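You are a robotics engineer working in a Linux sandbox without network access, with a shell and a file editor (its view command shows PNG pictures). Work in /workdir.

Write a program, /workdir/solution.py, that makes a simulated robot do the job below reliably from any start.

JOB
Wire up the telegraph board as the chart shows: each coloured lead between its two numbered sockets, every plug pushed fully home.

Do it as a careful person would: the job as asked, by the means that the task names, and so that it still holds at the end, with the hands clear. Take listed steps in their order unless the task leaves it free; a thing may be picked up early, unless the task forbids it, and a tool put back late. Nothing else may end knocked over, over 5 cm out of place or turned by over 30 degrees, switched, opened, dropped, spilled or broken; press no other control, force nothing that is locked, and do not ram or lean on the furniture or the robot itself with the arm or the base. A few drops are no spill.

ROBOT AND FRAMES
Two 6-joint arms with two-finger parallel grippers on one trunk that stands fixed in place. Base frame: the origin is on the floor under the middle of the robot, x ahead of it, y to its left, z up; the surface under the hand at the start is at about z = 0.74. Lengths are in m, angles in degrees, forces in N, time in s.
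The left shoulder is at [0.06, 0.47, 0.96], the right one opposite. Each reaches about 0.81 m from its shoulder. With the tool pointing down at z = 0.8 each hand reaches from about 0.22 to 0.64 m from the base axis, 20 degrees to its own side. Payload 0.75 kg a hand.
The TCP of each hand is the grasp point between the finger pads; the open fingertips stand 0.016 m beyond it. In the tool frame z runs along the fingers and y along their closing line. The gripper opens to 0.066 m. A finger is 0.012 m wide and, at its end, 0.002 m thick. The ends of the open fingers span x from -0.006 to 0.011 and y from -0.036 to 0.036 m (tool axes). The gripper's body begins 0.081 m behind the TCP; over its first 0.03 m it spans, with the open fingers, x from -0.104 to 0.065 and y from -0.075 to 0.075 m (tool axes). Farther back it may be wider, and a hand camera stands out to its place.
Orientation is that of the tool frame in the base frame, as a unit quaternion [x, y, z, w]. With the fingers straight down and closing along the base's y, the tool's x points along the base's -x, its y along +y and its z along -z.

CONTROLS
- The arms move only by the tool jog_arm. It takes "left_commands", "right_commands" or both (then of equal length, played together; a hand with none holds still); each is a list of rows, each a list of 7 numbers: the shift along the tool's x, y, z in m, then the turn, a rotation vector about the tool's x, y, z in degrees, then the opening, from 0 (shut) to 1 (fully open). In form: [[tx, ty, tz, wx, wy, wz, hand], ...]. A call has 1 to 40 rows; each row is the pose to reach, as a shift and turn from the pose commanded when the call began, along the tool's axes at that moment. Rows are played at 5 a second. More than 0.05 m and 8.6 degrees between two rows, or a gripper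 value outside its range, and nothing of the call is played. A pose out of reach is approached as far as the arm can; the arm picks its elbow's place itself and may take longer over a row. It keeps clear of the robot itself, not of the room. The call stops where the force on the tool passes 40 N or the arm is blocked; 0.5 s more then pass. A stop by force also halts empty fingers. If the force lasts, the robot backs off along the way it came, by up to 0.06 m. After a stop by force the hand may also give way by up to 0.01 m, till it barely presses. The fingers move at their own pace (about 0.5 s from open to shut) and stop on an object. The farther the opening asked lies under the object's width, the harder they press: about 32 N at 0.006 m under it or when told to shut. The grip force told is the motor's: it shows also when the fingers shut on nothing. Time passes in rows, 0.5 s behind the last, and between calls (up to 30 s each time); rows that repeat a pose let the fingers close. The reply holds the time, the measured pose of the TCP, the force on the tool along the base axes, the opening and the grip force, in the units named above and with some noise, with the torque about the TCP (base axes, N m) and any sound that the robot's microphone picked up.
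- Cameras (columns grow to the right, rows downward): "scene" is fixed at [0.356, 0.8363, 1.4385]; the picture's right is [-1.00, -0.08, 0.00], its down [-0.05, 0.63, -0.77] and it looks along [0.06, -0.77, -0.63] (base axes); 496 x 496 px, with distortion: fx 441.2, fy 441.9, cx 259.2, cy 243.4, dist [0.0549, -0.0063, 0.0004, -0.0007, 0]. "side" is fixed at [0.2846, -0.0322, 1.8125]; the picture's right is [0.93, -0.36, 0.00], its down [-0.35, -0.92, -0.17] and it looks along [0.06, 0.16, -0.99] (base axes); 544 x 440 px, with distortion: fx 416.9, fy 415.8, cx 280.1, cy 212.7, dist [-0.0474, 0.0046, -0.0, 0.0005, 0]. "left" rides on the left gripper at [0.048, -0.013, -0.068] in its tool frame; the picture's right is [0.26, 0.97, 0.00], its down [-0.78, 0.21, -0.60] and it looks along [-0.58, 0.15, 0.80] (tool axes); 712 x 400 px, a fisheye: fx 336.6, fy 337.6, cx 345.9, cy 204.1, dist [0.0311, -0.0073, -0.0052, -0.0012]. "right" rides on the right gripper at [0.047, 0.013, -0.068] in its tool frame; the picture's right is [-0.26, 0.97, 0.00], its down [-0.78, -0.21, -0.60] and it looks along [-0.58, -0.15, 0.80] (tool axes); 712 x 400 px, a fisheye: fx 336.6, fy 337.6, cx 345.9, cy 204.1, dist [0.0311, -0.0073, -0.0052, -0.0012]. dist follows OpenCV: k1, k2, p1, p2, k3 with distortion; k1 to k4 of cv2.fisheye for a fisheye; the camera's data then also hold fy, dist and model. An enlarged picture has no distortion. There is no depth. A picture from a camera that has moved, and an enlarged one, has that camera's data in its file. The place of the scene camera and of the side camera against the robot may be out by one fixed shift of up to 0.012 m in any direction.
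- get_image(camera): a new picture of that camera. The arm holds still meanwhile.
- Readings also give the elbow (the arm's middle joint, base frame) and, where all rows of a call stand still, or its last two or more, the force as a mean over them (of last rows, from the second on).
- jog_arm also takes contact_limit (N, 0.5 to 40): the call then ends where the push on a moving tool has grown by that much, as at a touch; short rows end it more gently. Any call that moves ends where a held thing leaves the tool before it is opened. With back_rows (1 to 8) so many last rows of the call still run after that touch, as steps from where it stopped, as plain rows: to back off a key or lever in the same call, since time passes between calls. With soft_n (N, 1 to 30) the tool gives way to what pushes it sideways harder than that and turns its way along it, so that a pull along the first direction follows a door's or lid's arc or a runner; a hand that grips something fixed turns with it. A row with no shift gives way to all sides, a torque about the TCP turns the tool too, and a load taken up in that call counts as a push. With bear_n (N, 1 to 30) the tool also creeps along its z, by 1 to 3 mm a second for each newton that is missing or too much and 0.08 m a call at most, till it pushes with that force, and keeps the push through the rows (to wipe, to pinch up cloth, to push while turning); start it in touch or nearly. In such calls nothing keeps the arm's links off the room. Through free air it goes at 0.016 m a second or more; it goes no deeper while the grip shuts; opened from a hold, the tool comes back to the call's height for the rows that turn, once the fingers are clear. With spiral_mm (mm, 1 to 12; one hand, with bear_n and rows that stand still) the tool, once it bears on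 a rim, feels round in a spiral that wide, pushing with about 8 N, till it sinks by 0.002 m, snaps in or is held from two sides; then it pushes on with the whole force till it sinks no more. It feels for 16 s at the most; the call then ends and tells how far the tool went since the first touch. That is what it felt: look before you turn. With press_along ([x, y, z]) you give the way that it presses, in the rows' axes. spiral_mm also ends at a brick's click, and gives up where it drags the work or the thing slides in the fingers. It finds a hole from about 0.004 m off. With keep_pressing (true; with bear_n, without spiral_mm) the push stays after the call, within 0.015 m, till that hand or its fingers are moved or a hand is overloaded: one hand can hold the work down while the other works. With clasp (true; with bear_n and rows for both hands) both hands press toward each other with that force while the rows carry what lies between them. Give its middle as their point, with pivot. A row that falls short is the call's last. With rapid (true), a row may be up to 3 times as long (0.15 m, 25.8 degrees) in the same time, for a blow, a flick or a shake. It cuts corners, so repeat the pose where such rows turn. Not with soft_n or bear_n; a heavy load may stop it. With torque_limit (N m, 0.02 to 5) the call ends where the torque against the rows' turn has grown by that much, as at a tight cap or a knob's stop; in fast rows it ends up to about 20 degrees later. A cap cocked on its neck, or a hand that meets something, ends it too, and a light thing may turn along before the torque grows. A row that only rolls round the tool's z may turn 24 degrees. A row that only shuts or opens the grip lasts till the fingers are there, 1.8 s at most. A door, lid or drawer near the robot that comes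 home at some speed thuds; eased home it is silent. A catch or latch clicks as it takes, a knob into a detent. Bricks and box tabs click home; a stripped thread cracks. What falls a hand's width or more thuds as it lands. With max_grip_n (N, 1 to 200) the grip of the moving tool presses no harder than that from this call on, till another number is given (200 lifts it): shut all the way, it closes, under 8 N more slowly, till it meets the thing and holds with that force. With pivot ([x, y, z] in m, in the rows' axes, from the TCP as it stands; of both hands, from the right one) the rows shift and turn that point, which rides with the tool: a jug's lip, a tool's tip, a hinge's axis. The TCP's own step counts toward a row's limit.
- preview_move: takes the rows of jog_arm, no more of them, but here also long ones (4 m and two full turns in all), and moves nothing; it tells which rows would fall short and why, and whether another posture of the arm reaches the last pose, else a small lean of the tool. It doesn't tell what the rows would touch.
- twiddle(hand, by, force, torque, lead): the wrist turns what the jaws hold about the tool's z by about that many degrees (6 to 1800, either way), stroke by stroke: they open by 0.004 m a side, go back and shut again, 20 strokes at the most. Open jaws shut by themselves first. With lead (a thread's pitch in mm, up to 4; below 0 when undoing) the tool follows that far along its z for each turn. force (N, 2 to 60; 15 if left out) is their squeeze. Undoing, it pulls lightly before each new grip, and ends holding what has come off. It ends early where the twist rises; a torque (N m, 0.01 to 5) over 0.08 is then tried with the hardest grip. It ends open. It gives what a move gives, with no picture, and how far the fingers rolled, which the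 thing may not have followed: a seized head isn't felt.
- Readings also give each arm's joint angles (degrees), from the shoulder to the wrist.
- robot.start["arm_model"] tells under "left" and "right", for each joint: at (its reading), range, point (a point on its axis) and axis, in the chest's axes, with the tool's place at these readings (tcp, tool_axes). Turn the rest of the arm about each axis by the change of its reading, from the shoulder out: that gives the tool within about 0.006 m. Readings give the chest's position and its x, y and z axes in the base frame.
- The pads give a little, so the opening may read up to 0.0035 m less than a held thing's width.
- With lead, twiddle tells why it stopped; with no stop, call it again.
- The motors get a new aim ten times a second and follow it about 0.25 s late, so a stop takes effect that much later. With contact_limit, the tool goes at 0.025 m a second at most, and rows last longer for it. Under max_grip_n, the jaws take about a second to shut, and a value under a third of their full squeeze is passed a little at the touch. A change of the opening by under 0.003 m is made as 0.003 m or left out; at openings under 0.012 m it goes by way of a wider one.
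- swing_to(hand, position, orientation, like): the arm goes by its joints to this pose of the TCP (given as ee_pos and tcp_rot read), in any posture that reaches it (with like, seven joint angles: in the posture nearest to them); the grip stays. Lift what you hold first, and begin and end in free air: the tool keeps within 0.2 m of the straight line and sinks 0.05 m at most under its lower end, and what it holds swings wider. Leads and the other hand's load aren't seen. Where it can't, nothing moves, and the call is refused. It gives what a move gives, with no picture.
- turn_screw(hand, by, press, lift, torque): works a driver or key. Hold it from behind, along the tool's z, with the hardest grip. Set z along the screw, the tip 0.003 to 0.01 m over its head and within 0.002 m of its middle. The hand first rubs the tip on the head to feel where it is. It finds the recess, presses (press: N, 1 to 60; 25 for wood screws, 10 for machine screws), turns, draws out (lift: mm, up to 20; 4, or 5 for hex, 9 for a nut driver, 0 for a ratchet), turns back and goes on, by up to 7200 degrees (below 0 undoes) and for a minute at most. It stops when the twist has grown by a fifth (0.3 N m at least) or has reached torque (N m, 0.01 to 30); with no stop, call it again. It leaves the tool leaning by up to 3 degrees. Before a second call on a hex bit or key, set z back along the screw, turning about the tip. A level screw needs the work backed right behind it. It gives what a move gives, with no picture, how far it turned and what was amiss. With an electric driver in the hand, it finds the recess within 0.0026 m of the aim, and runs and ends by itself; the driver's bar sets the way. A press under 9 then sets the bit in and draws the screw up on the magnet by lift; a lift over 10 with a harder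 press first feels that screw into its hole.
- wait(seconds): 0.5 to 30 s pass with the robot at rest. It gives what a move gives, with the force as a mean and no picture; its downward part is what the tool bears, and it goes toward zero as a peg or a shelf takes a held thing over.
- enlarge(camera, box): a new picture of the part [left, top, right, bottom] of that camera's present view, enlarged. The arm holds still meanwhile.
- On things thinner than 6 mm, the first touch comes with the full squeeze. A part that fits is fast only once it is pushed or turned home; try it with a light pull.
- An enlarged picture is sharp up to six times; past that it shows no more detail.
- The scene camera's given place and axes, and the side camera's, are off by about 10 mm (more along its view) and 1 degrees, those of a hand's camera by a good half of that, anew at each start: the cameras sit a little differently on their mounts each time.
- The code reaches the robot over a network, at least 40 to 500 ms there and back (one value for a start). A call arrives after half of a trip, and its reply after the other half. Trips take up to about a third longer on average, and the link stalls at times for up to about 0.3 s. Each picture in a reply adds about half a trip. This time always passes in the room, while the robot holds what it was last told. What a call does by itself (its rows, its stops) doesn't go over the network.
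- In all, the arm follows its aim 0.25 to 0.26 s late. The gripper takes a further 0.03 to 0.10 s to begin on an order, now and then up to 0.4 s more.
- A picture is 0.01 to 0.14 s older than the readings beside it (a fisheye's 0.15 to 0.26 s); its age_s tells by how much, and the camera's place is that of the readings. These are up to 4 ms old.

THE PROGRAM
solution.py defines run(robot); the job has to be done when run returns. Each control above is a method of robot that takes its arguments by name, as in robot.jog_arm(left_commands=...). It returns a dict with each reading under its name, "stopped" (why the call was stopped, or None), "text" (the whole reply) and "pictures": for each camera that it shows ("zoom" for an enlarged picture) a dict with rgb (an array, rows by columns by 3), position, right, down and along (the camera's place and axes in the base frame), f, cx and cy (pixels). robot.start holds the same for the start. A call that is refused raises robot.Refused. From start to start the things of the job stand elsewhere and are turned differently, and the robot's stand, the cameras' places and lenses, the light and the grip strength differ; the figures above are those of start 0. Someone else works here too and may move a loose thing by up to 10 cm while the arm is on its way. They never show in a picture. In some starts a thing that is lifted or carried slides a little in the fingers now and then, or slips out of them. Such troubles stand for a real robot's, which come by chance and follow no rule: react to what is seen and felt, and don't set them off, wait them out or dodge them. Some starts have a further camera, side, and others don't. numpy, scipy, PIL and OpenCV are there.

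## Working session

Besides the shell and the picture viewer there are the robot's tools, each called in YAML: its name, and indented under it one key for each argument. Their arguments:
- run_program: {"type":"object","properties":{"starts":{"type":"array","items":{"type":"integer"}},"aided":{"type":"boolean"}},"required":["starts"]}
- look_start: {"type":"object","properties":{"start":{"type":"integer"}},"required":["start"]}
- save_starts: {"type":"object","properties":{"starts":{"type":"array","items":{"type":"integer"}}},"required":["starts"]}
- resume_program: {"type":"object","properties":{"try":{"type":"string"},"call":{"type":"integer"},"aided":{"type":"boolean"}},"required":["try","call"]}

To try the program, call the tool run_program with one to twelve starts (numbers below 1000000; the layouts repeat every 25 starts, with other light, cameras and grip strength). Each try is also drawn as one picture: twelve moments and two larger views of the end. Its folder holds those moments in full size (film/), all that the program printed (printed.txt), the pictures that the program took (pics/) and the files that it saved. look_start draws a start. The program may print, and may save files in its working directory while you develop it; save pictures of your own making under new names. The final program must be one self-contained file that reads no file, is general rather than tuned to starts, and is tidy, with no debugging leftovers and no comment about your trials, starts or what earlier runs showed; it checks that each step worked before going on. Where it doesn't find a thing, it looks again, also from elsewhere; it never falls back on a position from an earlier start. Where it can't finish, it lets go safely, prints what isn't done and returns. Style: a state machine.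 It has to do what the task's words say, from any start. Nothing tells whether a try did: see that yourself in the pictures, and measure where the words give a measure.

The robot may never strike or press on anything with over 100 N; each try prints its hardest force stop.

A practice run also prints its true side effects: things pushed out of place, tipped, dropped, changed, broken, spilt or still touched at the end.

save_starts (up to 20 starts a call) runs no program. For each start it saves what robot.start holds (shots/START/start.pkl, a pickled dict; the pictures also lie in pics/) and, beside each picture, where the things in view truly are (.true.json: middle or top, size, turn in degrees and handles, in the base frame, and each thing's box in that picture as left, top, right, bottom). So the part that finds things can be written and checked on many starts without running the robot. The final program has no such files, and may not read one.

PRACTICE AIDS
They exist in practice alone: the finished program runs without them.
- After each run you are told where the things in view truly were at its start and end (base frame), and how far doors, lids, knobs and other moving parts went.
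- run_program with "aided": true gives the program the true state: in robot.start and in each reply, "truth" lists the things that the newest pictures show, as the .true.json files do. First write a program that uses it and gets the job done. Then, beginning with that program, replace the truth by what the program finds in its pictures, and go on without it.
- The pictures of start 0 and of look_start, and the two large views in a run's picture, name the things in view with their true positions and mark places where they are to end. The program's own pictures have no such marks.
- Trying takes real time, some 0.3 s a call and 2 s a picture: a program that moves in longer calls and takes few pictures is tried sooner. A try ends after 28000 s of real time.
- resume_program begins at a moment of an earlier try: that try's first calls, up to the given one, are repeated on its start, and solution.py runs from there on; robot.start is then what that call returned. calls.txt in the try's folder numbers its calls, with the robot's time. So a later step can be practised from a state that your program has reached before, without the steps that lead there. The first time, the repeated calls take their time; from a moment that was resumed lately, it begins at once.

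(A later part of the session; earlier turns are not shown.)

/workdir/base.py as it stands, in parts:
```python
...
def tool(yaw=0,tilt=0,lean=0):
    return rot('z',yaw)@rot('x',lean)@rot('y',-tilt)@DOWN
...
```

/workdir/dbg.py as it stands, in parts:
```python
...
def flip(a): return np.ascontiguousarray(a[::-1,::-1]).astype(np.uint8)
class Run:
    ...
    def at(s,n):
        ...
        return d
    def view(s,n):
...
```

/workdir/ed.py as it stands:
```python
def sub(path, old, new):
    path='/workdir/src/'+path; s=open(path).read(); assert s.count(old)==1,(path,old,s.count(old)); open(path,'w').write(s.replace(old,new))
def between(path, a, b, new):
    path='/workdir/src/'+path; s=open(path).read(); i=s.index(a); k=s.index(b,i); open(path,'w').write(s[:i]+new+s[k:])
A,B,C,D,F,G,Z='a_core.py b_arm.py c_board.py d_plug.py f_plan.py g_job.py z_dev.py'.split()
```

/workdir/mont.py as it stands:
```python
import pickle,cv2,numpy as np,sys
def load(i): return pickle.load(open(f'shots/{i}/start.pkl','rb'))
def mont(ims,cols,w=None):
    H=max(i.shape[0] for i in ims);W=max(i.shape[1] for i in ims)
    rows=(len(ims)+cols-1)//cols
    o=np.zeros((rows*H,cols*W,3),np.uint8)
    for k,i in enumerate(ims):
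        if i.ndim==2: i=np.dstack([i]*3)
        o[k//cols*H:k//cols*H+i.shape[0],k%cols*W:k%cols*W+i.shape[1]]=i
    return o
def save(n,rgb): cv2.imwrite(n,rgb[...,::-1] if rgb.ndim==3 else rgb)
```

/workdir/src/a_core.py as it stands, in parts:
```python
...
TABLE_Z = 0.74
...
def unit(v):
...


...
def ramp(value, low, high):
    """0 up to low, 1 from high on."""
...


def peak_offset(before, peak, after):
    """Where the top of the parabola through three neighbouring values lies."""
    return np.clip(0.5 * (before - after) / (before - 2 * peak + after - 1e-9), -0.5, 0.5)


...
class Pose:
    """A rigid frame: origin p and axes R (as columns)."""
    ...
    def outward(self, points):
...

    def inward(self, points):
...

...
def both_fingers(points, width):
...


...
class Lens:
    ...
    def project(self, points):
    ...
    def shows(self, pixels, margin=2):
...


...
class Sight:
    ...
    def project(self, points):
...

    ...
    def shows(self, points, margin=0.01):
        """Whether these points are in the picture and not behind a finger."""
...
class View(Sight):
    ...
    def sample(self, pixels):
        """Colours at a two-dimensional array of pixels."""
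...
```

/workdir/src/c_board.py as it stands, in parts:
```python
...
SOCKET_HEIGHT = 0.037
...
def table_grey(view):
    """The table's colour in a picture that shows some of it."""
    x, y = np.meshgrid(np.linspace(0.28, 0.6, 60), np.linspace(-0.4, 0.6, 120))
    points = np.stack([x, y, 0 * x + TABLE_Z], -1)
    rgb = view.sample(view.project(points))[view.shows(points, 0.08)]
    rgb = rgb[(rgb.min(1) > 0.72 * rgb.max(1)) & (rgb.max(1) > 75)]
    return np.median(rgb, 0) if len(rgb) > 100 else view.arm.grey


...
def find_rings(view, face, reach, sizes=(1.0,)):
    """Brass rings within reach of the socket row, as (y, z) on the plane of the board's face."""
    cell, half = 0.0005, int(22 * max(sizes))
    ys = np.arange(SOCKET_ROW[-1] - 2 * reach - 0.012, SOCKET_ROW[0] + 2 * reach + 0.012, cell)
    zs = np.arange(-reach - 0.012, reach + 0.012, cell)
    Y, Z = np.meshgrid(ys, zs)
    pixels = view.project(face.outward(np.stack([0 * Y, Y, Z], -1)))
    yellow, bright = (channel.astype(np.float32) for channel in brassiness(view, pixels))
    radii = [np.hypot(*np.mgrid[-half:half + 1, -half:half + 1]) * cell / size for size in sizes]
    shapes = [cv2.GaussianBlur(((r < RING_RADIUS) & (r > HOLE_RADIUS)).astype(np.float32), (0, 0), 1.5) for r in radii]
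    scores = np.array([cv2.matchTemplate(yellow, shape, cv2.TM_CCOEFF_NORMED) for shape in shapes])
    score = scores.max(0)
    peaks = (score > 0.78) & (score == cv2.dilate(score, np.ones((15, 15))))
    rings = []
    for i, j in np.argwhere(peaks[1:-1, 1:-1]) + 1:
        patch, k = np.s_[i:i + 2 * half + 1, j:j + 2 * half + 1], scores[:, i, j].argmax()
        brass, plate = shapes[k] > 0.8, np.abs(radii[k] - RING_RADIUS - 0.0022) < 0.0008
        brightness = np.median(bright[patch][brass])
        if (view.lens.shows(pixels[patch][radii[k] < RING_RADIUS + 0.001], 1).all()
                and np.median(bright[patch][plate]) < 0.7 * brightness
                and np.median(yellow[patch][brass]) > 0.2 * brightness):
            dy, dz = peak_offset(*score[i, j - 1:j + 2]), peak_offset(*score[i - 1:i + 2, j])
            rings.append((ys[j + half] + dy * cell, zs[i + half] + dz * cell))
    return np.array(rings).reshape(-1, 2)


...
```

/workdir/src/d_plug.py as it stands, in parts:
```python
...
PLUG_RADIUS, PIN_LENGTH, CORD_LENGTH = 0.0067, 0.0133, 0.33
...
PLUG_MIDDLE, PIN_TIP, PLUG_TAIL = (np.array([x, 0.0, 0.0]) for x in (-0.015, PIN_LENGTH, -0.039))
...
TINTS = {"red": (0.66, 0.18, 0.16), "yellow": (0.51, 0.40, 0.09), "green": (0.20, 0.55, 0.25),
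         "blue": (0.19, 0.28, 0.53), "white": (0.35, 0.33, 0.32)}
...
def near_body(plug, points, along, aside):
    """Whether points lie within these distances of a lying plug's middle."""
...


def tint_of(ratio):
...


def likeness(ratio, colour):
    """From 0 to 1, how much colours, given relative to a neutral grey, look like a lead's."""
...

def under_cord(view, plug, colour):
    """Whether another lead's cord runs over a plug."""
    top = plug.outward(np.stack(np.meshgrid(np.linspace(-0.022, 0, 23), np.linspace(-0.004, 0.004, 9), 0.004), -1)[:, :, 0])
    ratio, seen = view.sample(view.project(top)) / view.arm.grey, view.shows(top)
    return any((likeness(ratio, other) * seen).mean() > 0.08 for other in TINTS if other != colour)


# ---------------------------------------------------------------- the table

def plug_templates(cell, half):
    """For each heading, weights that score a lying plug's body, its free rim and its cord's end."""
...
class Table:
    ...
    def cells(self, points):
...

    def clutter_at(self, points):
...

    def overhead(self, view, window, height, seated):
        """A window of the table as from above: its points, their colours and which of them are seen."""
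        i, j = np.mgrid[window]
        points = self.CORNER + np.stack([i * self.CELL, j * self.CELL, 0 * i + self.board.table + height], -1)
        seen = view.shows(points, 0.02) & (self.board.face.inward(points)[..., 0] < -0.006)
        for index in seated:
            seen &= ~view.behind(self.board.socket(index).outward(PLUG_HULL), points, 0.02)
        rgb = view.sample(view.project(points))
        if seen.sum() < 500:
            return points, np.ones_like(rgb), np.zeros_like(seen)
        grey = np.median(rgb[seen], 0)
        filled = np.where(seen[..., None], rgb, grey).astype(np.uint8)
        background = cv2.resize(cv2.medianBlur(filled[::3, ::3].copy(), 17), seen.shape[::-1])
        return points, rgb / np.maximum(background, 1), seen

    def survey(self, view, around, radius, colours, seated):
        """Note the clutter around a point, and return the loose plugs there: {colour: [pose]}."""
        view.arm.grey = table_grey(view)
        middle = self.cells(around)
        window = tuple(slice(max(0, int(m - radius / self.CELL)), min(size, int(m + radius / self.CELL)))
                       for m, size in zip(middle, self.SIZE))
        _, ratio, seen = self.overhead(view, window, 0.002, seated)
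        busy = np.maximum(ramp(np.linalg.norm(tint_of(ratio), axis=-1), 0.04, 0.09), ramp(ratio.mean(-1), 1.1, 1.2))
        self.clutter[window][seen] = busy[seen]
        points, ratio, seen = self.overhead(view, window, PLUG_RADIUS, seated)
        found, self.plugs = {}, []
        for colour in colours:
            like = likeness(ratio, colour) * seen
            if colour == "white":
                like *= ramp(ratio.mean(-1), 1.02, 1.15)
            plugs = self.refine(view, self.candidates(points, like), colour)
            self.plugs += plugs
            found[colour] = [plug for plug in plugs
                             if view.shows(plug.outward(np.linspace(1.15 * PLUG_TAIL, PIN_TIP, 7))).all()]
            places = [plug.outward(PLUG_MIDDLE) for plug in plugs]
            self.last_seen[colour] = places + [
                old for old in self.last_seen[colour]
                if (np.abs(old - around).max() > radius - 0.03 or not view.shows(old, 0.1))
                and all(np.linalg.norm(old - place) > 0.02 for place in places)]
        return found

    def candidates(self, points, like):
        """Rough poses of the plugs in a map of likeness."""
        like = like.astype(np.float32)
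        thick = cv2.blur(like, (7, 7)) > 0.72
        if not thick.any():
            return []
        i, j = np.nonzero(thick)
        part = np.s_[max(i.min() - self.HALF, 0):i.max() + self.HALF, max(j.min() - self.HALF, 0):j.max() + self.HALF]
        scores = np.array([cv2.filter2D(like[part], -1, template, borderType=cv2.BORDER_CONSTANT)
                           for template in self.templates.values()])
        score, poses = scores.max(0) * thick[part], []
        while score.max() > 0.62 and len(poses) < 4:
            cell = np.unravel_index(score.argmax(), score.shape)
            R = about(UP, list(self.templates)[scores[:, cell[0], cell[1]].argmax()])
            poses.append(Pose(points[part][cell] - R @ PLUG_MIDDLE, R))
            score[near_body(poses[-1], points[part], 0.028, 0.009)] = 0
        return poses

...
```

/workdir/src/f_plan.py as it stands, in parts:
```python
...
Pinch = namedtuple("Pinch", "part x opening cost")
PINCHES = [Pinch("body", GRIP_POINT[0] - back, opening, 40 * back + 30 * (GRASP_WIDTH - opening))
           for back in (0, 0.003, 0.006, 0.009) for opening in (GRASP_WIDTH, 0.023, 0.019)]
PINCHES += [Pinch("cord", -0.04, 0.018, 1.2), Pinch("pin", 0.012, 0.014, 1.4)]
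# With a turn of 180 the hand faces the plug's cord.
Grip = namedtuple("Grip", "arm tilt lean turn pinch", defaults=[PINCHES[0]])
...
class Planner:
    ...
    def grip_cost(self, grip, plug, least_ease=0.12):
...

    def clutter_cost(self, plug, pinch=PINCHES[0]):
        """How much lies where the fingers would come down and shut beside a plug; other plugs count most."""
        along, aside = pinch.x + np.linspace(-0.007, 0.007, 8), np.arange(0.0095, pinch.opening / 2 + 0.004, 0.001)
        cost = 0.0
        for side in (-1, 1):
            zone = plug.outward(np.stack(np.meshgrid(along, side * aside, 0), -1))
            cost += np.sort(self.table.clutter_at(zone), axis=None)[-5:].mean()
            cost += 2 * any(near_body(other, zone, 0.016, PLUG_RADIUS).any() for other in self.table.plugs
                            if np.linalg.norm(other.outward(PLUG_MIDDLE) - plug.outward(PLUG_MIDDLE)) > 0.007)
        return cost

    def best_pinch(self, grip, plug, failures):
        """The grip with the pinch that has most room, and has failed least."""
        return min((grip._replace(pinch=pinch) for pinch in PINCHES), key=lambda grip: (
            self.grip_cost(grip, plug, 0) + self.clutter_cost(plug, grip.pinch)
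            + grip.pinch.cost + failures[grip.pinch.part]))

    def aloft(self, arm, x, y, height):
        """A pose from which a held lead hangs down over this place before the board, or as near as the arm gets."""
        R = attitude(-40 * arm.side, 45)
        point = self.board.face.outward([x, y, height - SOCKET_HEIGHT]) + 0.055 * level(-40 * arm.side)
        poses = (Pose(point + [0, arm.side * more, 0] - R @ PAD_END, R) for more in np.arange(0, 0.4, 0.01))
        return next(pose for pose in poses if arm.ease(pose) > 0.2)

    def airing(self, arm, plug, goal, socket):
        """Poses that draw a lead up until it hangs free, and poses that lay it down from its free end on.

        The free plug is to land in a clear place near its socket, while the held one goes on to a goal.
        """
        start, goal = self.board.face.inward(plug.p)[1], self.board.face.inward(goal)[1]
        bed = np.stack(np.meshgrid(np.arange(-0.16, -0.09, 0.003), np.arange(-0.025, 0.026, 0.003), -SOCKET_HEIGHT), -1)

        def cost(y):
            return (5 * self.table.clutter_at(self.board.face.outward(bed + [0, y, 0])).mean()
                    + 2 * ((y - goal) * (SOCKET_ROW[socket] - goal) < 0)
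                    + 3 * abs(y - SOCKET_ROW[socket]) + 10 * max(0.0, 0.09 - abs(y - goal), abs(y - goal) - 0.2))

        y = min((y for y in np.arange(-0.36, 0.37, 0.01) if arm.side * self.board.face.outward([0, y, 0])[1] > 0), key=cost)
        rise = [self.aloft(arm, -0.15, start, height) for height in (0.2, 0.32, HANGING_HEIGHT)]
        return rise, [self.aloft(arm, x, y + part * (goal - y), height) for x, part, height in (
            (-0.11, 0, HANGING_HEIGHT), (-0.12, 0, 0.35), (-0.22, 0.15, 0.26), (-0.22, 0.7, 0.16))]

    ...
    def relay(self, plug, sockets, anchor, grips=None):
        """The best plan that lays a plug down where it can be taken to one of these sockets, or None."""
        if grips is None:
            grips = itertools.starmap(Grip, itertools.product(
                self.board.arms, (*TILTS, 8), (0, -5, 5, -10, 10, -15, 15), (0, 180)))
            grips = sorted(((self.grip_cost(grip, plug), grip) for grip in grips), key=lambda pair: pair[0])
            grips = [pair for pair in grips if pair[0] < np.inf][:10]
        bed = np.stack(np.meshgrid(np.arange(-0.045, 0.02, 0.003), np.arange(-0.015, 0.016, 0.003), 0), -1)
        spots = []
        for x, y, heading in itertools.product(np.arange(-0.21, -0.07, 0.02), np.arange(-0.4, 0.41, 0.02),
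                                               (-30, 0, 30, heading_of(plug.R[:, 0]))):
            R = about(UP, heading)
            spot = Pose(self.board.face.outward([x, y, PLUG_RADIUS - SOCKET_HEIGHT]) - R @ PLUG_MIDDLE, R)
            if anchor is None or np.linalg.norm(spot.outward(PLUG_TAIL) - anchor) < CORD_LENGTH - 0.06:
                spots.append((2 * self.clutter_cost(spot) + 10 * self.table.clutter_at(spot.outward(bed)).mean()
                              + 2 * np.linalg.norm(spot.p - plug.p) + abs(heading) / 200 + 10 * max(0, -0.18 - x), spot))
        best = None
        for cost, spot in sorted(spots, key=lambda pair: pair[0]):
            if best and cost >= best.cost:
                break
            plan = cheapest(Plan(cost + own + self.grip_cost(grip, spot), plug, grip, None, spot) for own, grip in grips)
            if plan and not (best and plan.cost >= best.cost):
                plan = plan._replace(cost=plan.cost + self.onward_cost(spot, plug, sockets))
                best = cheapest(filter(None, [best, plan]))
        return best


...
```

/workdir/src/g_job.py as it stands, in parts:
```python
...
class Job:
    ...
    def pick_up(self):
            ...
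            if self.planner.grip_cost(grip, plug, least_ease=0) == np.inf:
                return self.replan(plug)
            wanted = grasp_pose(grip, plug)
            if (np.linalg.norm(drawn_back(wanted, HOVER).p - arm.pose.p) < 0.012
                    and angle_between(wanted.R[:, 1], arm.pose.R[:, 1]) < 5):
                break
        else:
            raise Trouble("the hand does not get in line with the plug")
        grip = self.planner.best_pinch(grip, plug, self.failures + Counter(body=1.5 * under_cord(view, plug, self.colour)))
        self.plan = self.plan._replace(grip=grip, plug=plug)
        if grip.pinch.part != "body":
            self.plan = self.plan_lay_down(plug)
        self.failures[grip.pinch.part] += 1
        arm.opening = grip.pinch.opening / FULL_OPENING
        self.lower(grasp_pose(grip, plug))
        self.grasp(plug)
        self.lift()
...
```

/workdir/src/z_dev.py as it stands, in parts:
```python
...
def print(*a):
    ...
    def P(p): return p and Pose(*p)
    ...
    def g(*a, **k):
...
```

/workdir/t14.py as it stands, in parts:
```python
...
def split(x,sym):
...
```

View /workdir/v/s.png

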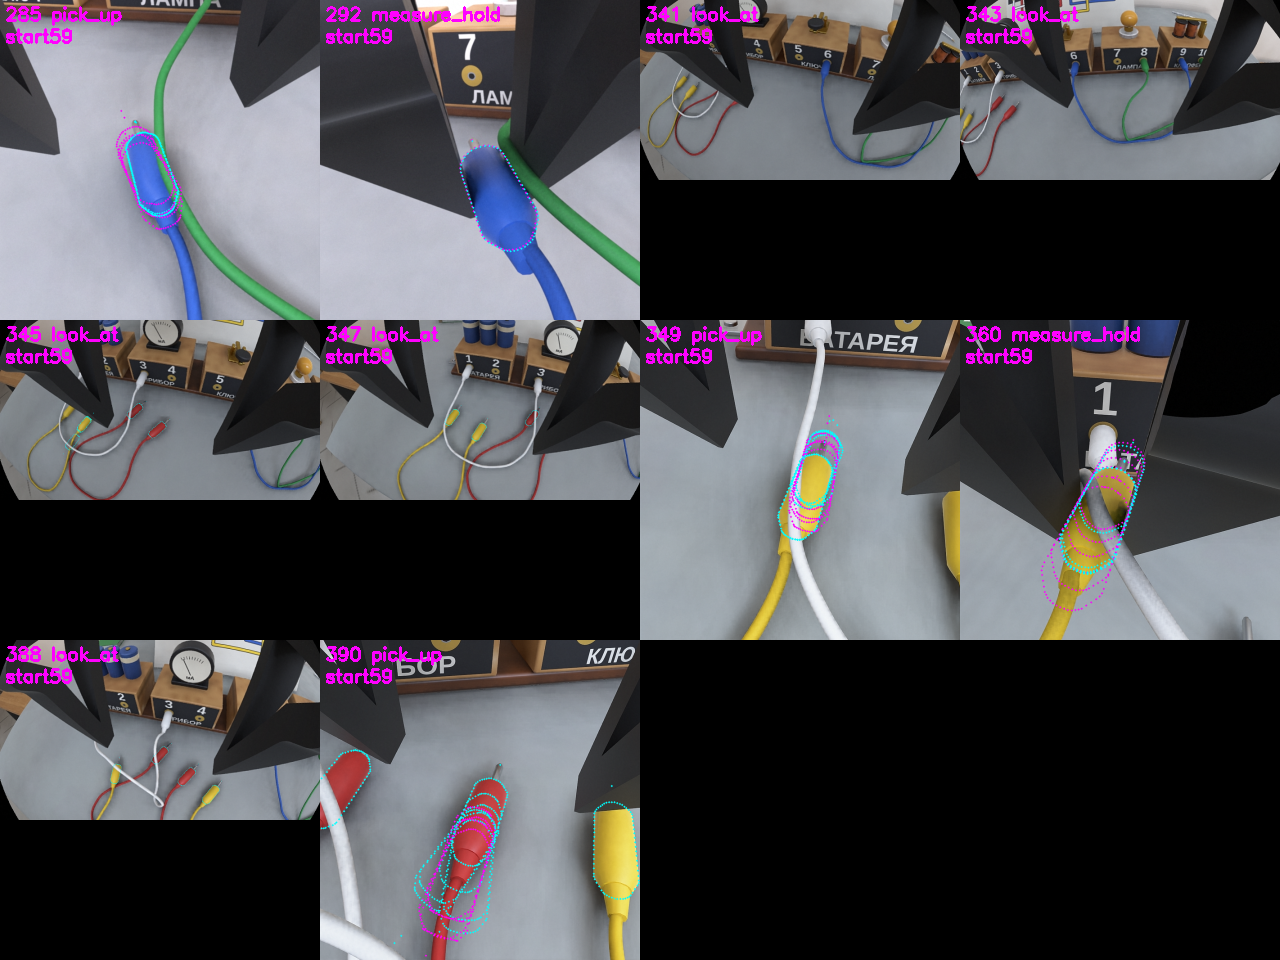

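```bash
cd /workdir && grep -H "another cord" runs/029*/out.txt runs/025*/out.txt | sed 's/runs.//; s/.out.txt:\[/:/; s/\].*//' | tr '\n' ' '; cat > t49.py <<'EOF'
from dbg import *
ims=[]
for a in sys.argv[1:]:
    name,n=a.split(':'); R=Run(name); n=int(n); m=max(k for k in R.files if k<n and R.log[k][5]=='pick_up')
    for k in (m,n):
        im=flip(R.view(k).rgb); im=cv2.resize(im,(260,260),interpolation=cv2.INTER_AREA); cv2.putText(im,f'{name[-2:]} {k}',(5,20),0,0.6,(255,0,255),2); ims.append(im)
save('/workdir/v/s.png',mont(ims,6))
EOF
python3 t49.py $(grep -H "another cord" runs/029*/out.txt runs/025*/out.txt | sed 's/runs.//; s/.out.txt:\[/:/; s/\].*//' | head -12)
```

```text
029_start53:138 029_start56:687 029_start59:360 029_start63:250 029_start63:617 029_start63:768 029_start68:412 025_start29:128 025_start29:197 
```

View /workdir/v/s.png

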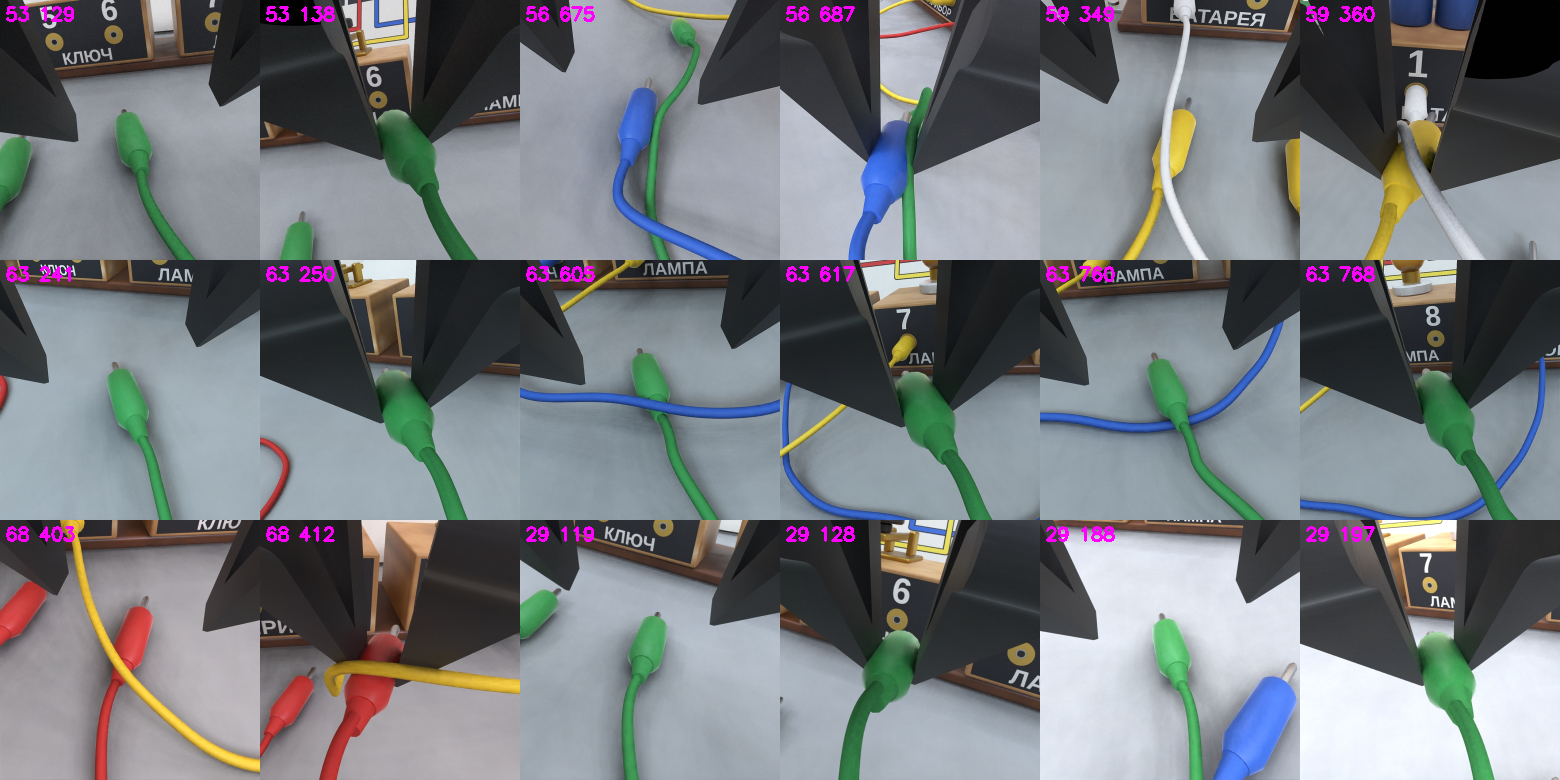

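```bash
cd /workdir && cat > t50.py <<'EOF'
from dbg import *
import multiprocessing as mp
PAD=np.stack(np.meshgrid(np.linspace(0.0005,0.007,8),0.001,np.linspace(-0.016,0.013,30)),-1)[0].reshape(-1,3)
TOP=np.stack(np.meshgrid(np.linspace(-0.024, -0.004, 21), np.linspace(-0.004, 0.004, 9), 0.004), -1)[:, :, 0]
def one(name):
    R=Run(name); out=[]
    for n,notes in R.notes.items():
        pl=[x for x in notes if x[0]=='between_pads']
        if not pl or n not in R.files: continue
        v=R.view(n); colour=pl[0][1]; P=Pose(*max(pl,key=lambda x:x[4])[3])
        top=P.outward(TOP); ratio=v.sample(v.project(top))/v.arm.grey; seen=v.shows(top)
        own=unit(np.array(TINTS[colour])-1/3)
        a={o:float((likeness(ratio,o)*seen*((tint_of(ratio)@own<0.03) if o=='white' else 1)).mean()) for o in TINTS if o!=colour}
        pads=v.tool.outward(both_fingers(PAD,v.width)).reshape(2,-1,3); ratio=v.sample(v.project(pads))/v.arm.grey
        b={o:float((likeness(ratio,o)*ramp(ratio.max(-1),0.3,0.45)*((tint_of(ratio)@own<0.03) if o=='white' else 1)).mean(1).max()) for o in TINTS if o!=colour}
        out.append((name,n,colour,max(a,key=a.get),max(a.values()),max(b,key=b.get),max(b.values()),max(x[4] for x in pl)))
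    return out
names=[d.split('/')[-1] for a in sys.argv[1:] for d in sorted(glob.glob(f'/workdir/runs/{a}*'))]
with mp.Pool(2) as p: res=sum(p.map(one,names),[])
print(len(res), 'white ag', np.percentile([x[7] for x in res if x[2]=='white'],[0,5,10,25,50]).round(2).tolist())
for x in res:
    if x[4]>0.03 or x[6]>0.03: print(x[0][-7:],x[1],x[2],x[3],f'{x[4]:.2f}',x[5],f'{x[6]:.2f}')
EOF
python3 t50.py 029 025 020
```

```text
345 white ag [0.66, 0.8, 0.83, 0.9, 0.99]
start53 138 green red 0.00 white 0.20
start53 165 green red 0.00 white 0.42
start53 175 green red 0.00 yellow 0.12
start53 213 green red 0.00 white 0.47
start53 216 green red 0.00 yellow 0.23
start53 251 blue red 0.00 white 0.41
start53 261 blue red 0.00 white 0.11
start53 301 blue red 0.00 white 0.33
start53 329 blue red 0.00 white 0.25
start53 365 yellow red 0.00 red 0.05
start53 438 red yellow 0.00 white 0.21
start53 500 red yellow 0.00 white 0.14
start53 503 red yellow 0.00 yellow 0.03
start56 69 white red 0.00 yellow 0.17
start56 104 white red 0.00 yellow 0.05
start56 136 green red 0.00 white 0.38
start56 161 green red 0.00 white 0.30
start56 170 green red 0.00 white 0.21
start56 200 green red 0.00 white 0.10
start56 230 green yellow 0.00 white 0.32
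start56 282 blue red 0.00 white 0.27
start56 285 blue red 0.00 white 0.12
start56 366 blue red 0.00 white 0.30
start56 388 blue red 0.00 white 0.28
start56 409 yellow red 0.00 red 0.12
start56 419 yellow red 0.00 white 0.10
start56 421 yellow red 0.00 white 0.11
start56 443 yellow red 0.00 red 0.04
start56 476 yellow red 0.00 white 0.47
start56 510 red yellow 0.00 white 0.06
start56 519 red yellow 0.00 white 0.17
start56 550 red yellow 0.00 white 0.38
start56 586 green white 0.00 white 0.28
start56 609 green red 0.00 white 0.29
start56 660 blue red 0.00 white 0.27
start56 687 blue green 0.09 green 0.38
start56 737 blue red 0.00 white 0.44
start56 741 blue red 0.00 yellow 0.08
start56 836 green red 0.00 white 0.32
start56 862 green white 0.01 white 0.19
start56 907 green white 0.01 yellow 0.13
start56 932 green yellow 0.00 white 0.03
start56 974 green red 0.00 white 0.10
start56 1022 green red 0.00 white 0.31
start56 1048 green red 0.00 white 0.30
start56 1097 green red 0.00 white 0.29
start57 143 green red 0.00 yellow 0.06
start57 177 green red 0.00 white 0.61
start57 180 green red 0.00 yellow 0.20
start57 230 blue red 0.00 white 0.13
start57 239 blue red 0.00 yellow 0.14
start57 273 blue red 0.00 white 0.39
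start57 296 blue red 0.00 white 0.31
start57 329 yellow red 0.00 white 0.18
start57 338 yellow red 0.00 white 0.23
start57 368 yellow red 0.00 white 0.29
start57 401 red yellow 0.00 white 0.10
start57 411 red yellow 0.00 white 0.15
start57 443 red yellow 0.00 white 0.32
start57 446 red yellow 0.00 white 0.22
start59 151 green red 0.00 white 0.19
start59 180 green red 0.00 white 0.39
start59 184 green red 0.00 yellow 0.15
start59 215 green red 0.00 white 0.47
start59 218 green red 0.00 yellow 0.15
start59 252 blue red 0.00 white 0.37
start59 261 blue red 0.00 yellow 0.06
start59 292 blue red 0.00 white 0.38
start59 315 blue red 0.00 white 0.34
start59 319 blue red 0.00 yellow 0.05
start59 360 yellow white 0.35 white 0.10
start59 397 red yellow 0.00 white 0.23
start59 439 red yellow 0.00 white 0.22
start59 442 red yellow 0.00 yellow 0.06
start59 474 yellow red 0.00 white 0.28
start59 484 yellow red 0.00 white 0.11
start59 517 yellow red 0.00 white 0.41
start63 159 green red 0.00 yellow 0.03
start63 186 green red 0.00 white 0.39
start63 190 green red 0.00 yellow 0.14
start63 224 green red 0.00 white 0.47
start63 250 green yellow 0.00 white 0.28
start63 304 blue red 0.00 white 0.52
start63 313 blue red 0.00 yellow 0.18
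start63 617 green red 0.00 yellow 0.18
start63 638 green red 0.00 white 0.21
start63 684 green yellow 0.00 yellow 0.35
start63 723 green red 0.00 yellow 0.07
start63 725 green red 0.00 yellow 0.04
start63 768 green red 0.00 white 0.19
start63 812 green yellow 0.00 yellow 0.03
start63 834 green red 0.00 white 0.42
start63 877 green white 0.01 yellow 0.15
start63 917 green red 0.00 yellow 0.06
start63 949 green red 0.00 white 0.19
start63 990 green yellow 0.00 red 0.03
start63 1014 green red 0.00 white 0.42
start63 1056 green yellow 0.00 white 0.03
start63 1083 green yellow 0.00 yellow 0.13
start68 58 white red 0.00 yellow 0.17
start68 67 white red 0.00 yellow 0.20
start68 122 white red 0.00 yellow 0.26
start68 153 green red 0.00 white 0.37
start68 162 green red 0.00 yellow 0.25
start68 197 green red 0.00 white 0.32
start68 200 green red 0.00 white 0.10
start68 232 blue red 0.00 white 0.36
start68 241 blue red 0.00 white 0.06
start68 273 blue red 0.00 white 0.15
start68 298 blue red 0.00 white 0.45
start68 302 blue red 0.00 yellow 0.15
start68 334 yellow red 0.00 white 0.07
start68 344 yellow red 0.00 white 0.08
start68 379 yellow red 0.00 white 0.19
start68 382 yellow red 0.00 white 0.03
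start68 412 red yellow 0.33 yellow 0.36
start68 438 red yellow 0.00 white 0.07
start68 448 red yellow 0.00 yellow 0.14
start68 478 red yellow 0.00 white 0.43
start68 501 red yellow 0.00 white 0.41
start68 527 red yellow 0.00 white 0.33
start68 530 red yellow 0.00 yellow 0.15
start29 65 white red 0.00 yellow 0.11
start29 97 white red 0.00 yellow 0.04
start29 156 green red 0.00 white 0.43
start29 165 green red 0.00 white 0.11
start29 197 green red 0.00 white 0.39
start29 224 green red 0.00 white 0.49
start29 267 blue red 0.00 white 0.38
start29 276 blue red 0.00 white 0.18
start29 310 blue red 0.00 white 0.33
start29 314 blue red 0.00 yellow 0.15
start29 344 yellow red 0.00 white 0.14
start29 354 yellow red 0.00 white 0.16
start29 439 red yellow 0.00 white 0.14
start29 448 red yellow 0.00 white 0.10
start29 484 red yellow 0.00 white 0.32
start29 487 red yellow 0.00 yellow 0.05
start29 520 green red 0.00 white 0.42
start29 523 green red 0.00 yellow 0.20
start33 69 white red 0.00 yellow 0.15
start33 102 white green 0.28 green 0.20
start33 153 white red 0.00 yellow 0.21
start33 202 green red 0.00 white 0.16
start33 234 green red 0.00 white 0.05
start33 238 green red 0.00 white 0.04
start33 276 green red 0.00 white 0.09
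start33 279 green red 0.00 yellow 0.05
start33 315 blue red 0.00 white 0.09
start33 324 blue red 0.00 white 0.05
start33 360 blue red 0.00 white 0.18
start33 399 yellow red 0.00 white 0.30
start33 409 yellow red 0.00 white 0.13
start33 500 red yellow 0.00 white 0.33
start33 509 red yellow 0.00 yellow 0.13
start33 539 red yellow 0.00 white 0.22
start33 542 red yellow 0.00 yellow 0.06
start38 66 white red 0.00 yellow 0.15
start38 217 green red 0.00 white 0.52
start38 245 green red 0.00 white 0.46
start38 272 green red 0.00 white 0.40
start38 275 green red 0.00 yellow 0.12
start38 311 green red 0.00 white 0.30
start38 314 green red 0.00 yellow 0.23
start38 327 green red 0.00 yellow 0.15
start38 370 blue red 0.00 white 0.11
start38 425 blue red 0.00 white 0.37
start38 448 blue red 0.00 white 0.30
start38 471 blue red 0.00 white 0.30
start38 475 blue red 0.00 yellow 0.10
start38 505 yellow red 0.00 white 0.22
start38 515 yellow red 0.00 white 0.12
start38 546 yellow red 0.00 blue 0.05
start38 549 yellow red 0.00 white 0.10
start38 681 red yellow 0.00 white 0.41
start38 690 red yellow 0.00 yellow 0.13
start38 751 red yellow 0.00 yellow 0.20
start38 754 red yellow 0.00 yellow 0.29
start38 890 white red 0.00 yellow 0.13
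start43 68 white red 0.00 yellow 0.23
start43 106 white red 0.00 yellow 0.12
start43 142 green red 0.00 white 0.49
start43 151 green red 0.00 yellow 0.18
start43 181 green red 0.00 white 0.43
start43 185 green red 0.00 yellow 0.11
start43 241 blue red 0.00 red 0.14
start43 244 blue red 0.00 white 0.13
start43 281 blue red 0.00 white 0.14
start43 362 yellow red 0.00 red 0.04
start43 402 yellow red 0.00 white 0.34
start43 405 yellow red 0.00 white 0.03
start43 447 red yellow 0.00 yellow 0.06
start43 476 red yellow 0.00 white 0.24
start43 479 red yellow 0.00 yellow 0.05
start46 60 white red 0.00 red 0.04
start46 69 white red 0.00 yellow 0.05
start46 102 white red 0.00 yellow 0.06
start46 148 green red 0.00 yellow 0.15
start46 182 green red 0.00 white 0.43
start46 185 green red 0.00 yellow 0.25
start46 215 blue red 0.00 white 0.40
start46 224 blue red 0.00 white 0.12
start46 257 blue red 0.00 white 0.17
start46 280 blue red 0.00 white 0.22
start46 284 blue red 0.00 yellow 0.04
start46 313 yellow red 0.00 white 0.12
start46 405 red yellow 0.00 white 0.11
start46 414 red yellow 0.00 yellow 0.07
start46 442 red yellow 0.00 white 0.18
start46 445 red yellow 0.00 yellow 0.04
start48 71 white red 0.00 yellow 0.07
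start48 135 green red 0.00 yellow 0.14
start48 144 green red 0.00 yellow 0.22
start48 176 green red 0.00 white 0.29
start48 180 green red 0.00 white 0.08
start48 222 blue red 0.00 yellow 0.14
start48 256 blue red 0.00 white 0.29
start48 283 blue red 0.00 white 0.20
start48 287 blue red 0.00 yellow 0.03
start48 342 yellow red 0.00 white 0.09
start48 380 yellow red 0.00 white 0.07
start48 428 red yellow 0.00 white 0.09
start48 468 red yellow 0.00 white 0.14
_start0 60 white red 0.00 yellow 0.22
_start0 91 white red 0.00 yellow 0.19
_start0 160 green red 0.00 yellow 0.14
_start0 309 blue red 0.00 yellow 0.06
_start0 369 blue red 0.00 yellow 0.12
_start0 406 yellow red 0.00 white 0.09
_start0 470 red yellow 0.00 yellow 0.17
_start1 60 white red 0.00 yellow 0.04
_start1 71 white red 0.00 yellow 0.04
_start1 163 green red 0.00 yellow 0.20
_start1 197 green red 0.00 yellow 0.24
_start1 228 blue red 0.00 yellow 0.19
_start1 293 blue red 0.00 yellow 0.04
_start1 330 yellow red 0.00 white 0.04
_start1 400 yellow red 0.00 white 0.05
_start2 122 white red 0.00 yellow 0.05
_start2 219 green red 0.00 yellow 0.08
_start2 268 blue red 0.00 yellow 0.16
_start2 352 blue red 0.00 yellow 0.06
_start2 450 red yellow 0.00 yellow 0.11
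_start2 500 red yellow 0.00 yellow 0.13
_start5 58 white red 0.00 yellow 0.19
_start5 93 white red 0.00 yellow 0.11
_start5 163 green red 0.00 yellow 0.06
_start5 194 green red 0.00 white 0.18
_start5 224 blue red 0.00 yellow 0.06
_start5 301 blue red 0.00 yellow 0.13
_start5 337 yellow red 0.00 white 0.07
_start5 377 yellow white 0.10 white 0.20
_start5 399 yellow white 0.26 white 0.01
_start5 404 yellow white 0.26 white 0.14
_start5 439 red yellow 0.00 yellow 0.15
_start5 482 red white 0.34 yellow 0.22
_start5 516 red yellow 0.00 yellow 0.17
```

```bash
cd /workdir && cat > e1.py <<'EOF'
from ed import *
between(D, 'def under_cord(', '# ---------------------------------------------------------------- the table', '''def under_cord(view, plug, colour):
    """Whether another lead's cord runs over a plug. Glare, unlike a white cord, keeps some of the plug's tint."""
    top = plug.outward(patch(np.linspace(-0.024, -0.004, 21), np.linspace(-0.004, 0.004, 9), 0.004))
    ratio = view.sample(view.project(top)) / view.arm.grey
    counts = view.shows(top) & ((tint_of(ratio) @ unit(np.array(TINTS[colour]) - 1 / 3) < 0.03) | (colour == "white"))
    return any((likeness(ratio, other) * (counts if other == "white" else view.shows(top))).mean() > 0.08
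               for other in TINTS if other != colour)


''')
sub(D, '''    counts = view.shows(top) & ((tint_of(ratio) @ unit(np.array(TINTS[colour]) - 1 / 3) < 0.03) | (colour == "white"))
    return any((likeness(ratio, other) * (counts if other == "white" else view.shows(top))).mean() > 0.08
               for other in TINTS if other != colour)
''', '''    likes = {other: likeness(ratio, other) for other in TINTS}
    likes["white"] *= tint_of(ratio) @ unit(np.array(TINTS[colour]) - 1 / 3) < 0.03
    return any((likes[other] * view.shows(top)).mean() > 0.08 for other in TINTS if other != colour)
''')
sub(A, '''def peak_offset(''', '''def patch(xs, ys, z=0.0):
    """A level grid of points."""
    return np.stack(np.meshgrid(xs, ys, z), -1)[:, :, 0]


def peak_offset(''')
sub(D, '''    def overhead(self, view, window, height, seated):''', '''    def window(self, around, radius):
        return tuple(slice(max(0, int(middle - radius / self.CELL)), min(size, int(middle + radius / self.CELL)))
                     for middle, size in zip(self.cells(around), self.SIZE))

    def overhead(self, view, window, height, seated):''')
sub(D, '''        middle = self.cells(around)
        window = tuple(slice(max(0, int(m - radius / self.CELL)), min(size, int(m + radius / self.CELL)))
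                       for m, size in zip(middle, self.SIZE))
''', '''        window = self.window(around, radius)
''')
sub(D, '''    def candidates(self, points, like):''', '''    def strays(self, view, plug, colour):
        """The points around a plug, in its frame, where a close picture shows some other lead."""
        points, ratio, seen = self.overhead(view, self.window(plug.outward(PLUG_MIDDLE), 0.06), PLUG_RADIUS, ())
        likes = {other: likeness(ratio, other) for other in TINTS}
        likes["white"] *= ramp(ratio.mean(-1), 1.1, 1.2)
        foreign = np.max([likes[other] for other in TINTS if other != colour], 0) * seen
        return plug.inward(points[ndimage.uniform_filter(foreign, 3) > 0.6])

    def candidates(self, points, like):''')
sub(F, '''PINCHES += [Pinch("cord", -0.04, 0.018, 1.2), Pinch("pin", 0.012, 0.014, 1.4)]''',
 '''PINCHES += [Pinch("cord", -0.04, 0.018, 1.2), Pinch("cord", -0.04, 0.012, 1.6),
            Pinch("pin", 0.012, 0.014, 1.4), Pinch("pin", 0.012, 0.01, 1.7)]''')
between(F, '    def clutter_cost(', '    def aloft(', '''    def clutter_cost(self, plug, pinch=PINCHES[0]):
        """How much lies where the fingers would come down and shut beside a plug; other plugs count most."""
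        along, aside = pinch.x + np.linspace(-0.007, 0.007, 8), np.arange(0.0085, pinch.opening / 2 + 0.004, 0.001)
        cost = 0.0
        for side in (-1, 1):
            zone = plug.outward(patch(along, side * aside))
            cost += np.sort(self.table.clutter_at(zone)[1:], axis=None)[-5:].sum() / 5
            cost += 2 * any(near_body(other, zone, 0.016, PLUG_RADIUS).any() for other in self.table.plugs
                            if np.linalg.norm(other.outward(PLUG_MIDDLE) - plug.outward(PLUG_MIDDLE)) > 0.007)
        return cost

    def best_pinch(self, grip, plug, strays, failures):
        """The grip with the pinch that has most room, catches no other lead, and has failed least."""
        def crowding(back, front, aside):
            return min(1.0, ((strays[:, 0] > back) & (strays[:, 0] < front) & (np.abs(strays[:, 1]) < aside)).sum() / 25)

        def cost(pinch):
            return (self.grip_cost(grip._replace(pinch=pinch), plug, 0) + self.clutter_cost(plug, pinch) + pinch.cost
                    + 2.5 * crowding(pinch.x - 0.01, pinch.x + 0.007, pinch.opening / 2)
                    + (pinch.part == "body") * crowding(-0.033, pinch.x, PLUG_RADIUS) + failures[pinch.part])

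        return grip._replace(pinch=min(PINCHES, key=cost))

''')
sub(F, 'bed = np.stack(np.meshgrid(np.arange(-0.16, -0.09, 0.003), np.arange(-0.025, 0.026, 0.003), -SOCKET_HEIGHT), -1)', 'bed = patch(np.arange(-0.16, -0.09, 0.003), np.arange(-0.025, 0.026, 0.003), -SOCKET_HEIGHT)')
sub(F, 'bed = np.stack(np.meshgrid(np.arange(-0.045, 0.02, 0.003), np.arange(-0.015, 0.016, 0.003), 0), -1)', 'bed = patch(np.arange(-0.045, 0.02, 0.003), np.arange(-0.015, 0.016, 0.003))')
sub(C, '''    x, y = np.meshgrid(np.linspace(0.28, 0.6, 60), np.linspace(-0.4, 0.6, 120))
    points = np.stack([x, y, 0 * x + TABLE_Z], -1)
''', '''    points = patch(np.linspace(0.28, 0.6, 60), np.linspace(-0.4, 0.6, 120), TABLE_Z)
''')
sub(C, "patch, k = np.s_[i:i + 2 * half + 1, j:j + 2 * half + 1]", "part, k = np.s_[i:i + 2 * half + 1, j:j + 2 * half + 1]")
s=open('/workdir/src/'+C).read().replace('[patch]','[part]'); open('/workdir/src/'+C,'w').write(s)
sub(G, "self.planner.best_pinch(grip, plug, self.failures + Counter(body=1.5 * under_cord(view, plug, self.colour)))", "self.planner.best_pinch(grip, plug, self.table.strays(view, plug, self.colour), self.failures)")
EOF
python3 e1.py; cat > t51.py <<'EOF'
from dbg import *
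import multiprocessing as mp, re
def one(name):
    R=Run(name); out=[]; txt=open(R.dir+'/out.txt').read()
    grasps={int(a):b for a,b in re.findall(r"\[(\d+)\]   grasp \((.*?)\) w",txt)}
    ns=[n for n in R.files if R.log[n][5]=='pick_up']
    for n in ns:
        if n+2 in ns: continue
        v=R.view(n); d=R.at(n); j=R.job; c,plug,g,s,spot=d['plan']
        mid=Pose(*plug).outward(PLUG_MIDDLE)
        found=j.table.survey(v,mid,0.06,set(TINTS),list(d['seated']))[j.colour]
        if not found: out.append((name,n,None,None,None)); continue
        P=min(found,key=lambda o:np.linalg.norm(o.outward(PLUG_MIDDLE)-mid))
        st=j.table.strays(v,P,j.colour); grip=Grip(v.arm,*g[1:4])
        new=j.planner.best_pinch(grip,P,st,Counter()).pinch; old=j.planner.best_pinch(grip,P,st[:0],Counter()).pinch
        im=None
        if new!=old or new.part!='body':
            im=v.rgb.astype(np.uint8).copy()
            for q in v.project(P.outward(st)) if len(st) else []: cv2.circle(im,tuple(int(x) for x in q),1,(255,0,255),-1)
            for sgn in (-1,1):
                a,b=v.project(P.outward([[new.x-0.005,sgn*new.opening/2,-0.004],[new.x+0.005,sgn*new.opening/2,-0.004]])).astype(int); cv2.line(im,tuple(map(int,a)),tuple(map(int,b)),(0,255,255),4)
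            c=v.project(P.outward(PLUG_MIDDLE)).astype(int); im=im[max(c[1]-200,0):c[1]+200,max(c[0]-200,0):c[0]+200]
            im=cv2.resize(flip(im),(220,220),interpolation=cv2.INTER_AREA); cv2.putText(im,f'{name[-2:]} {n} {new.part}',(5,20),0,0.6,(255,0,255),2)
        out.append((name,n,old,new,im))
    return out
names=[d.split('/')[-1] for a in sys.argv[1:] for d in sorted(glob.glob(f'/workdir/runs/{a}*'))]
with mp.Pool(2) as p: res=sum(p.map(one,names),[])
print(len(res),'none',[(x[0][-2:],x[1]) for x in res if x[2] is None], Counter(x[3].part for x in res if x[3]))
save('/workdir/v/s.png',mont([x[4] for x in res if x[4] is not None][:30],6))
EOF
time python3 t51.py 029 025
```

```text
217 none [] Counter({'body': 186, 'pin': 25, 'cord': 6})
real	2m35.361s
user	4m38.934s
sys	0m0.945s
```

View /workdir/v/s.png

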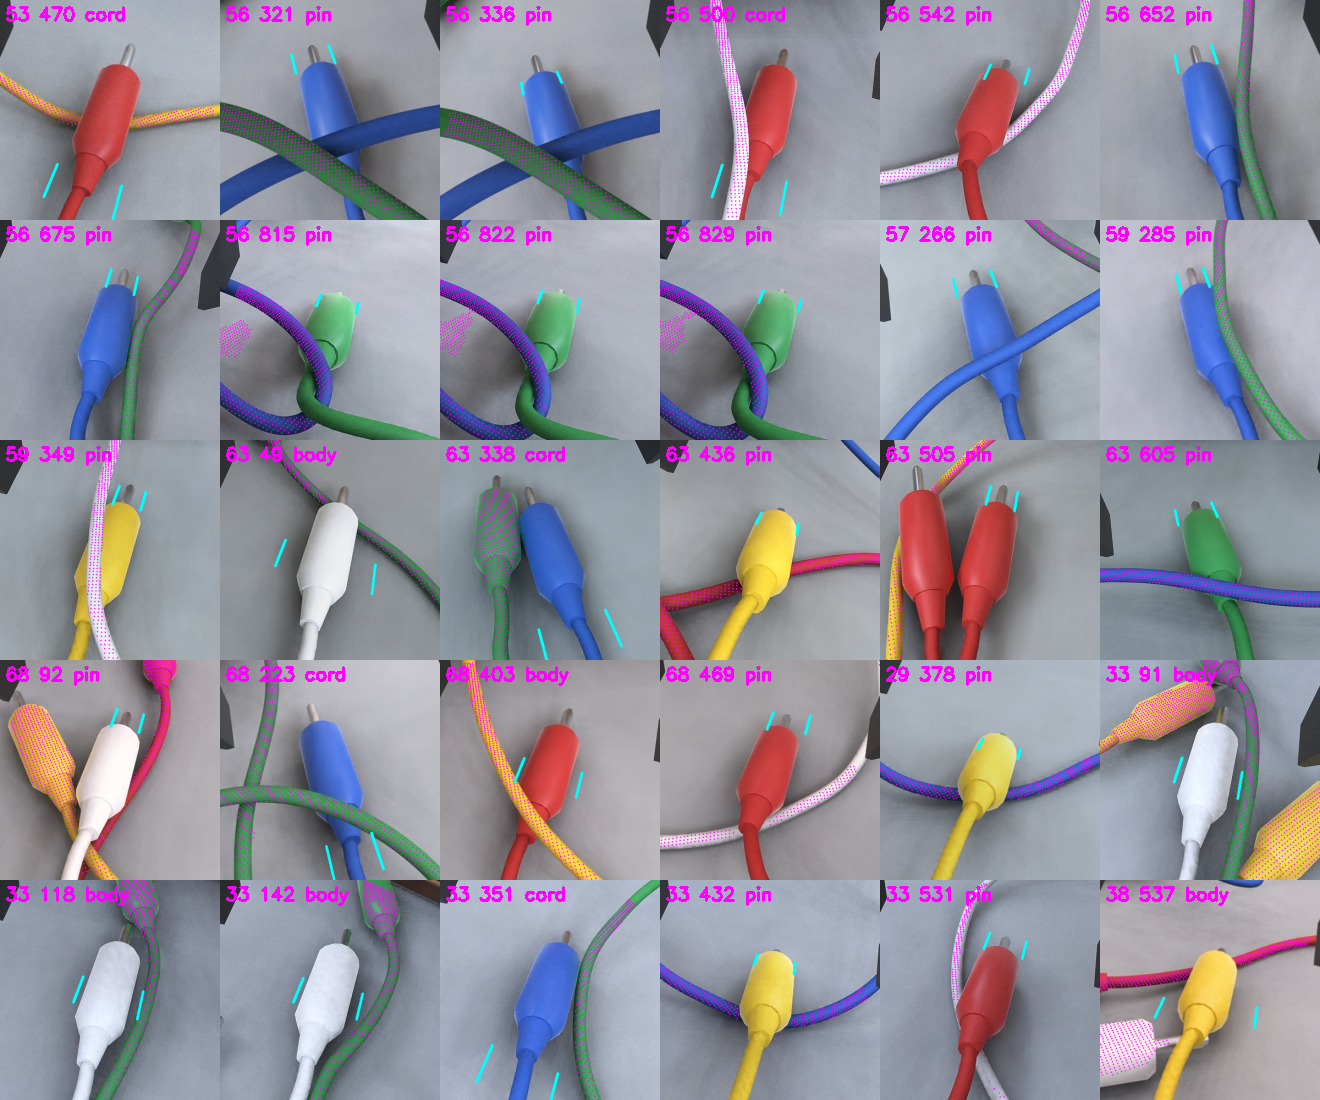

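```bash
cd /workdir && grep -h -o "grasp ('\(cord\|pin\)'.*w [0-9.]*" runs/0[12]*/out.txt | sort | uniq -c; grep -h -o "shut to [0-9.]* mm" runs/0[12]*/out.txt | sort | uniq -c; awk -F'[][]' '$2>=286 && $2<=368' runs/029_start56/out.txt | cut -c1-150
```

```text
      1 grasp ('cord', -0.04) w 0.0
      2 grasp ('cord', -0.04) w 0.0003
      1 grasp ('cord', -0.04) w 0.0005
      1 grasp ('cord', -0.04) w 0.0006
      2 grasp ('cord', -0.04) w 0.0009
      4 grasp ('cord', -0.04) w 0.0012
      1 grasp ('cord', -0.04) w 0.0014
      1 grasp ('cord', -0.04) w 0.0017
      1 grasp ('cord', -0.04) w 0.0024
      1 grasp ('cord', -0.04) w 0.0124
      4 grasp ('pin', 0.012) w 0.0019
      4 grasp ('pin', 0.012) w 0.0021
      1 grasp ('pin', 0.012) w 0.0022
      1 shut to 0.5 mm
      1 shut to 0.6 mm
      2 shut to 1.0 mm
      1 shut to 13.0 mm
      1 shut to 13.3 mm
      1 shut to 13.4 mm
[299]   push 9 IN snap n 7 6 ring [ 0.  -0.1 -0. ] entry [-1.4  0.1  0.1] idle 7.0 4.7/11 6.4/7 8.9/10 9.6/15 12.2/14 14.9/20 15.1/20 
[302]   gap 9 -0.5 [ 0.2 -0.7] ag 0.97 ring [-0.  -0.2  0.4]
[306] pick_up blue r (22, 0, 0) [ 407. -116.  745.] h79 -> [368.  46. 745.] h30 cost 0.5
[313] !! pick_up: the fingers shut to 0.6 mm, which is not a plug
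[313] recover
[319] pick_up blue r (22, 0, 0) [428. -80. 745.] h103 -> [368.  46. 745.] h30 cost 0.5
[329] !! pick_up: something is in the fingers' way
[329] recover
[334] pick_up blue r (22, 0, 0) [428. -81. 745.] h102 -> [368.  46. 745.] h30 cost 0.5
[343]   grasp ('cord', -0.04) w 0.0 off [-14.7  -0.1  26.9] plug dz 1.9 open 17.7
[344] lay_down blue r (22, 0, 0) [427. -76. 747.] h101 -> [348.  47. 745.] h0 cost 0.4
[357] pick_up blue r (22, 0, 0) [432. -78. 745.] h101 -> [347.  27. 745.] h0 cost 0.5
[364]   grasp ('body', np.float64(-0.0145)) w 0.0124 off [ 4.   0.3 11.8] plug dz 0.4 open 28.2
[366]   hold [ 4.9 11.4] p22.1 -> [ 4.1 11.9] p22.1 ag 0.80/6
[366] lay_down blue r (22, 0, 0) [431. -77. 746.] h101 -> [347.  27. 745.] h0 cost 0.5
```

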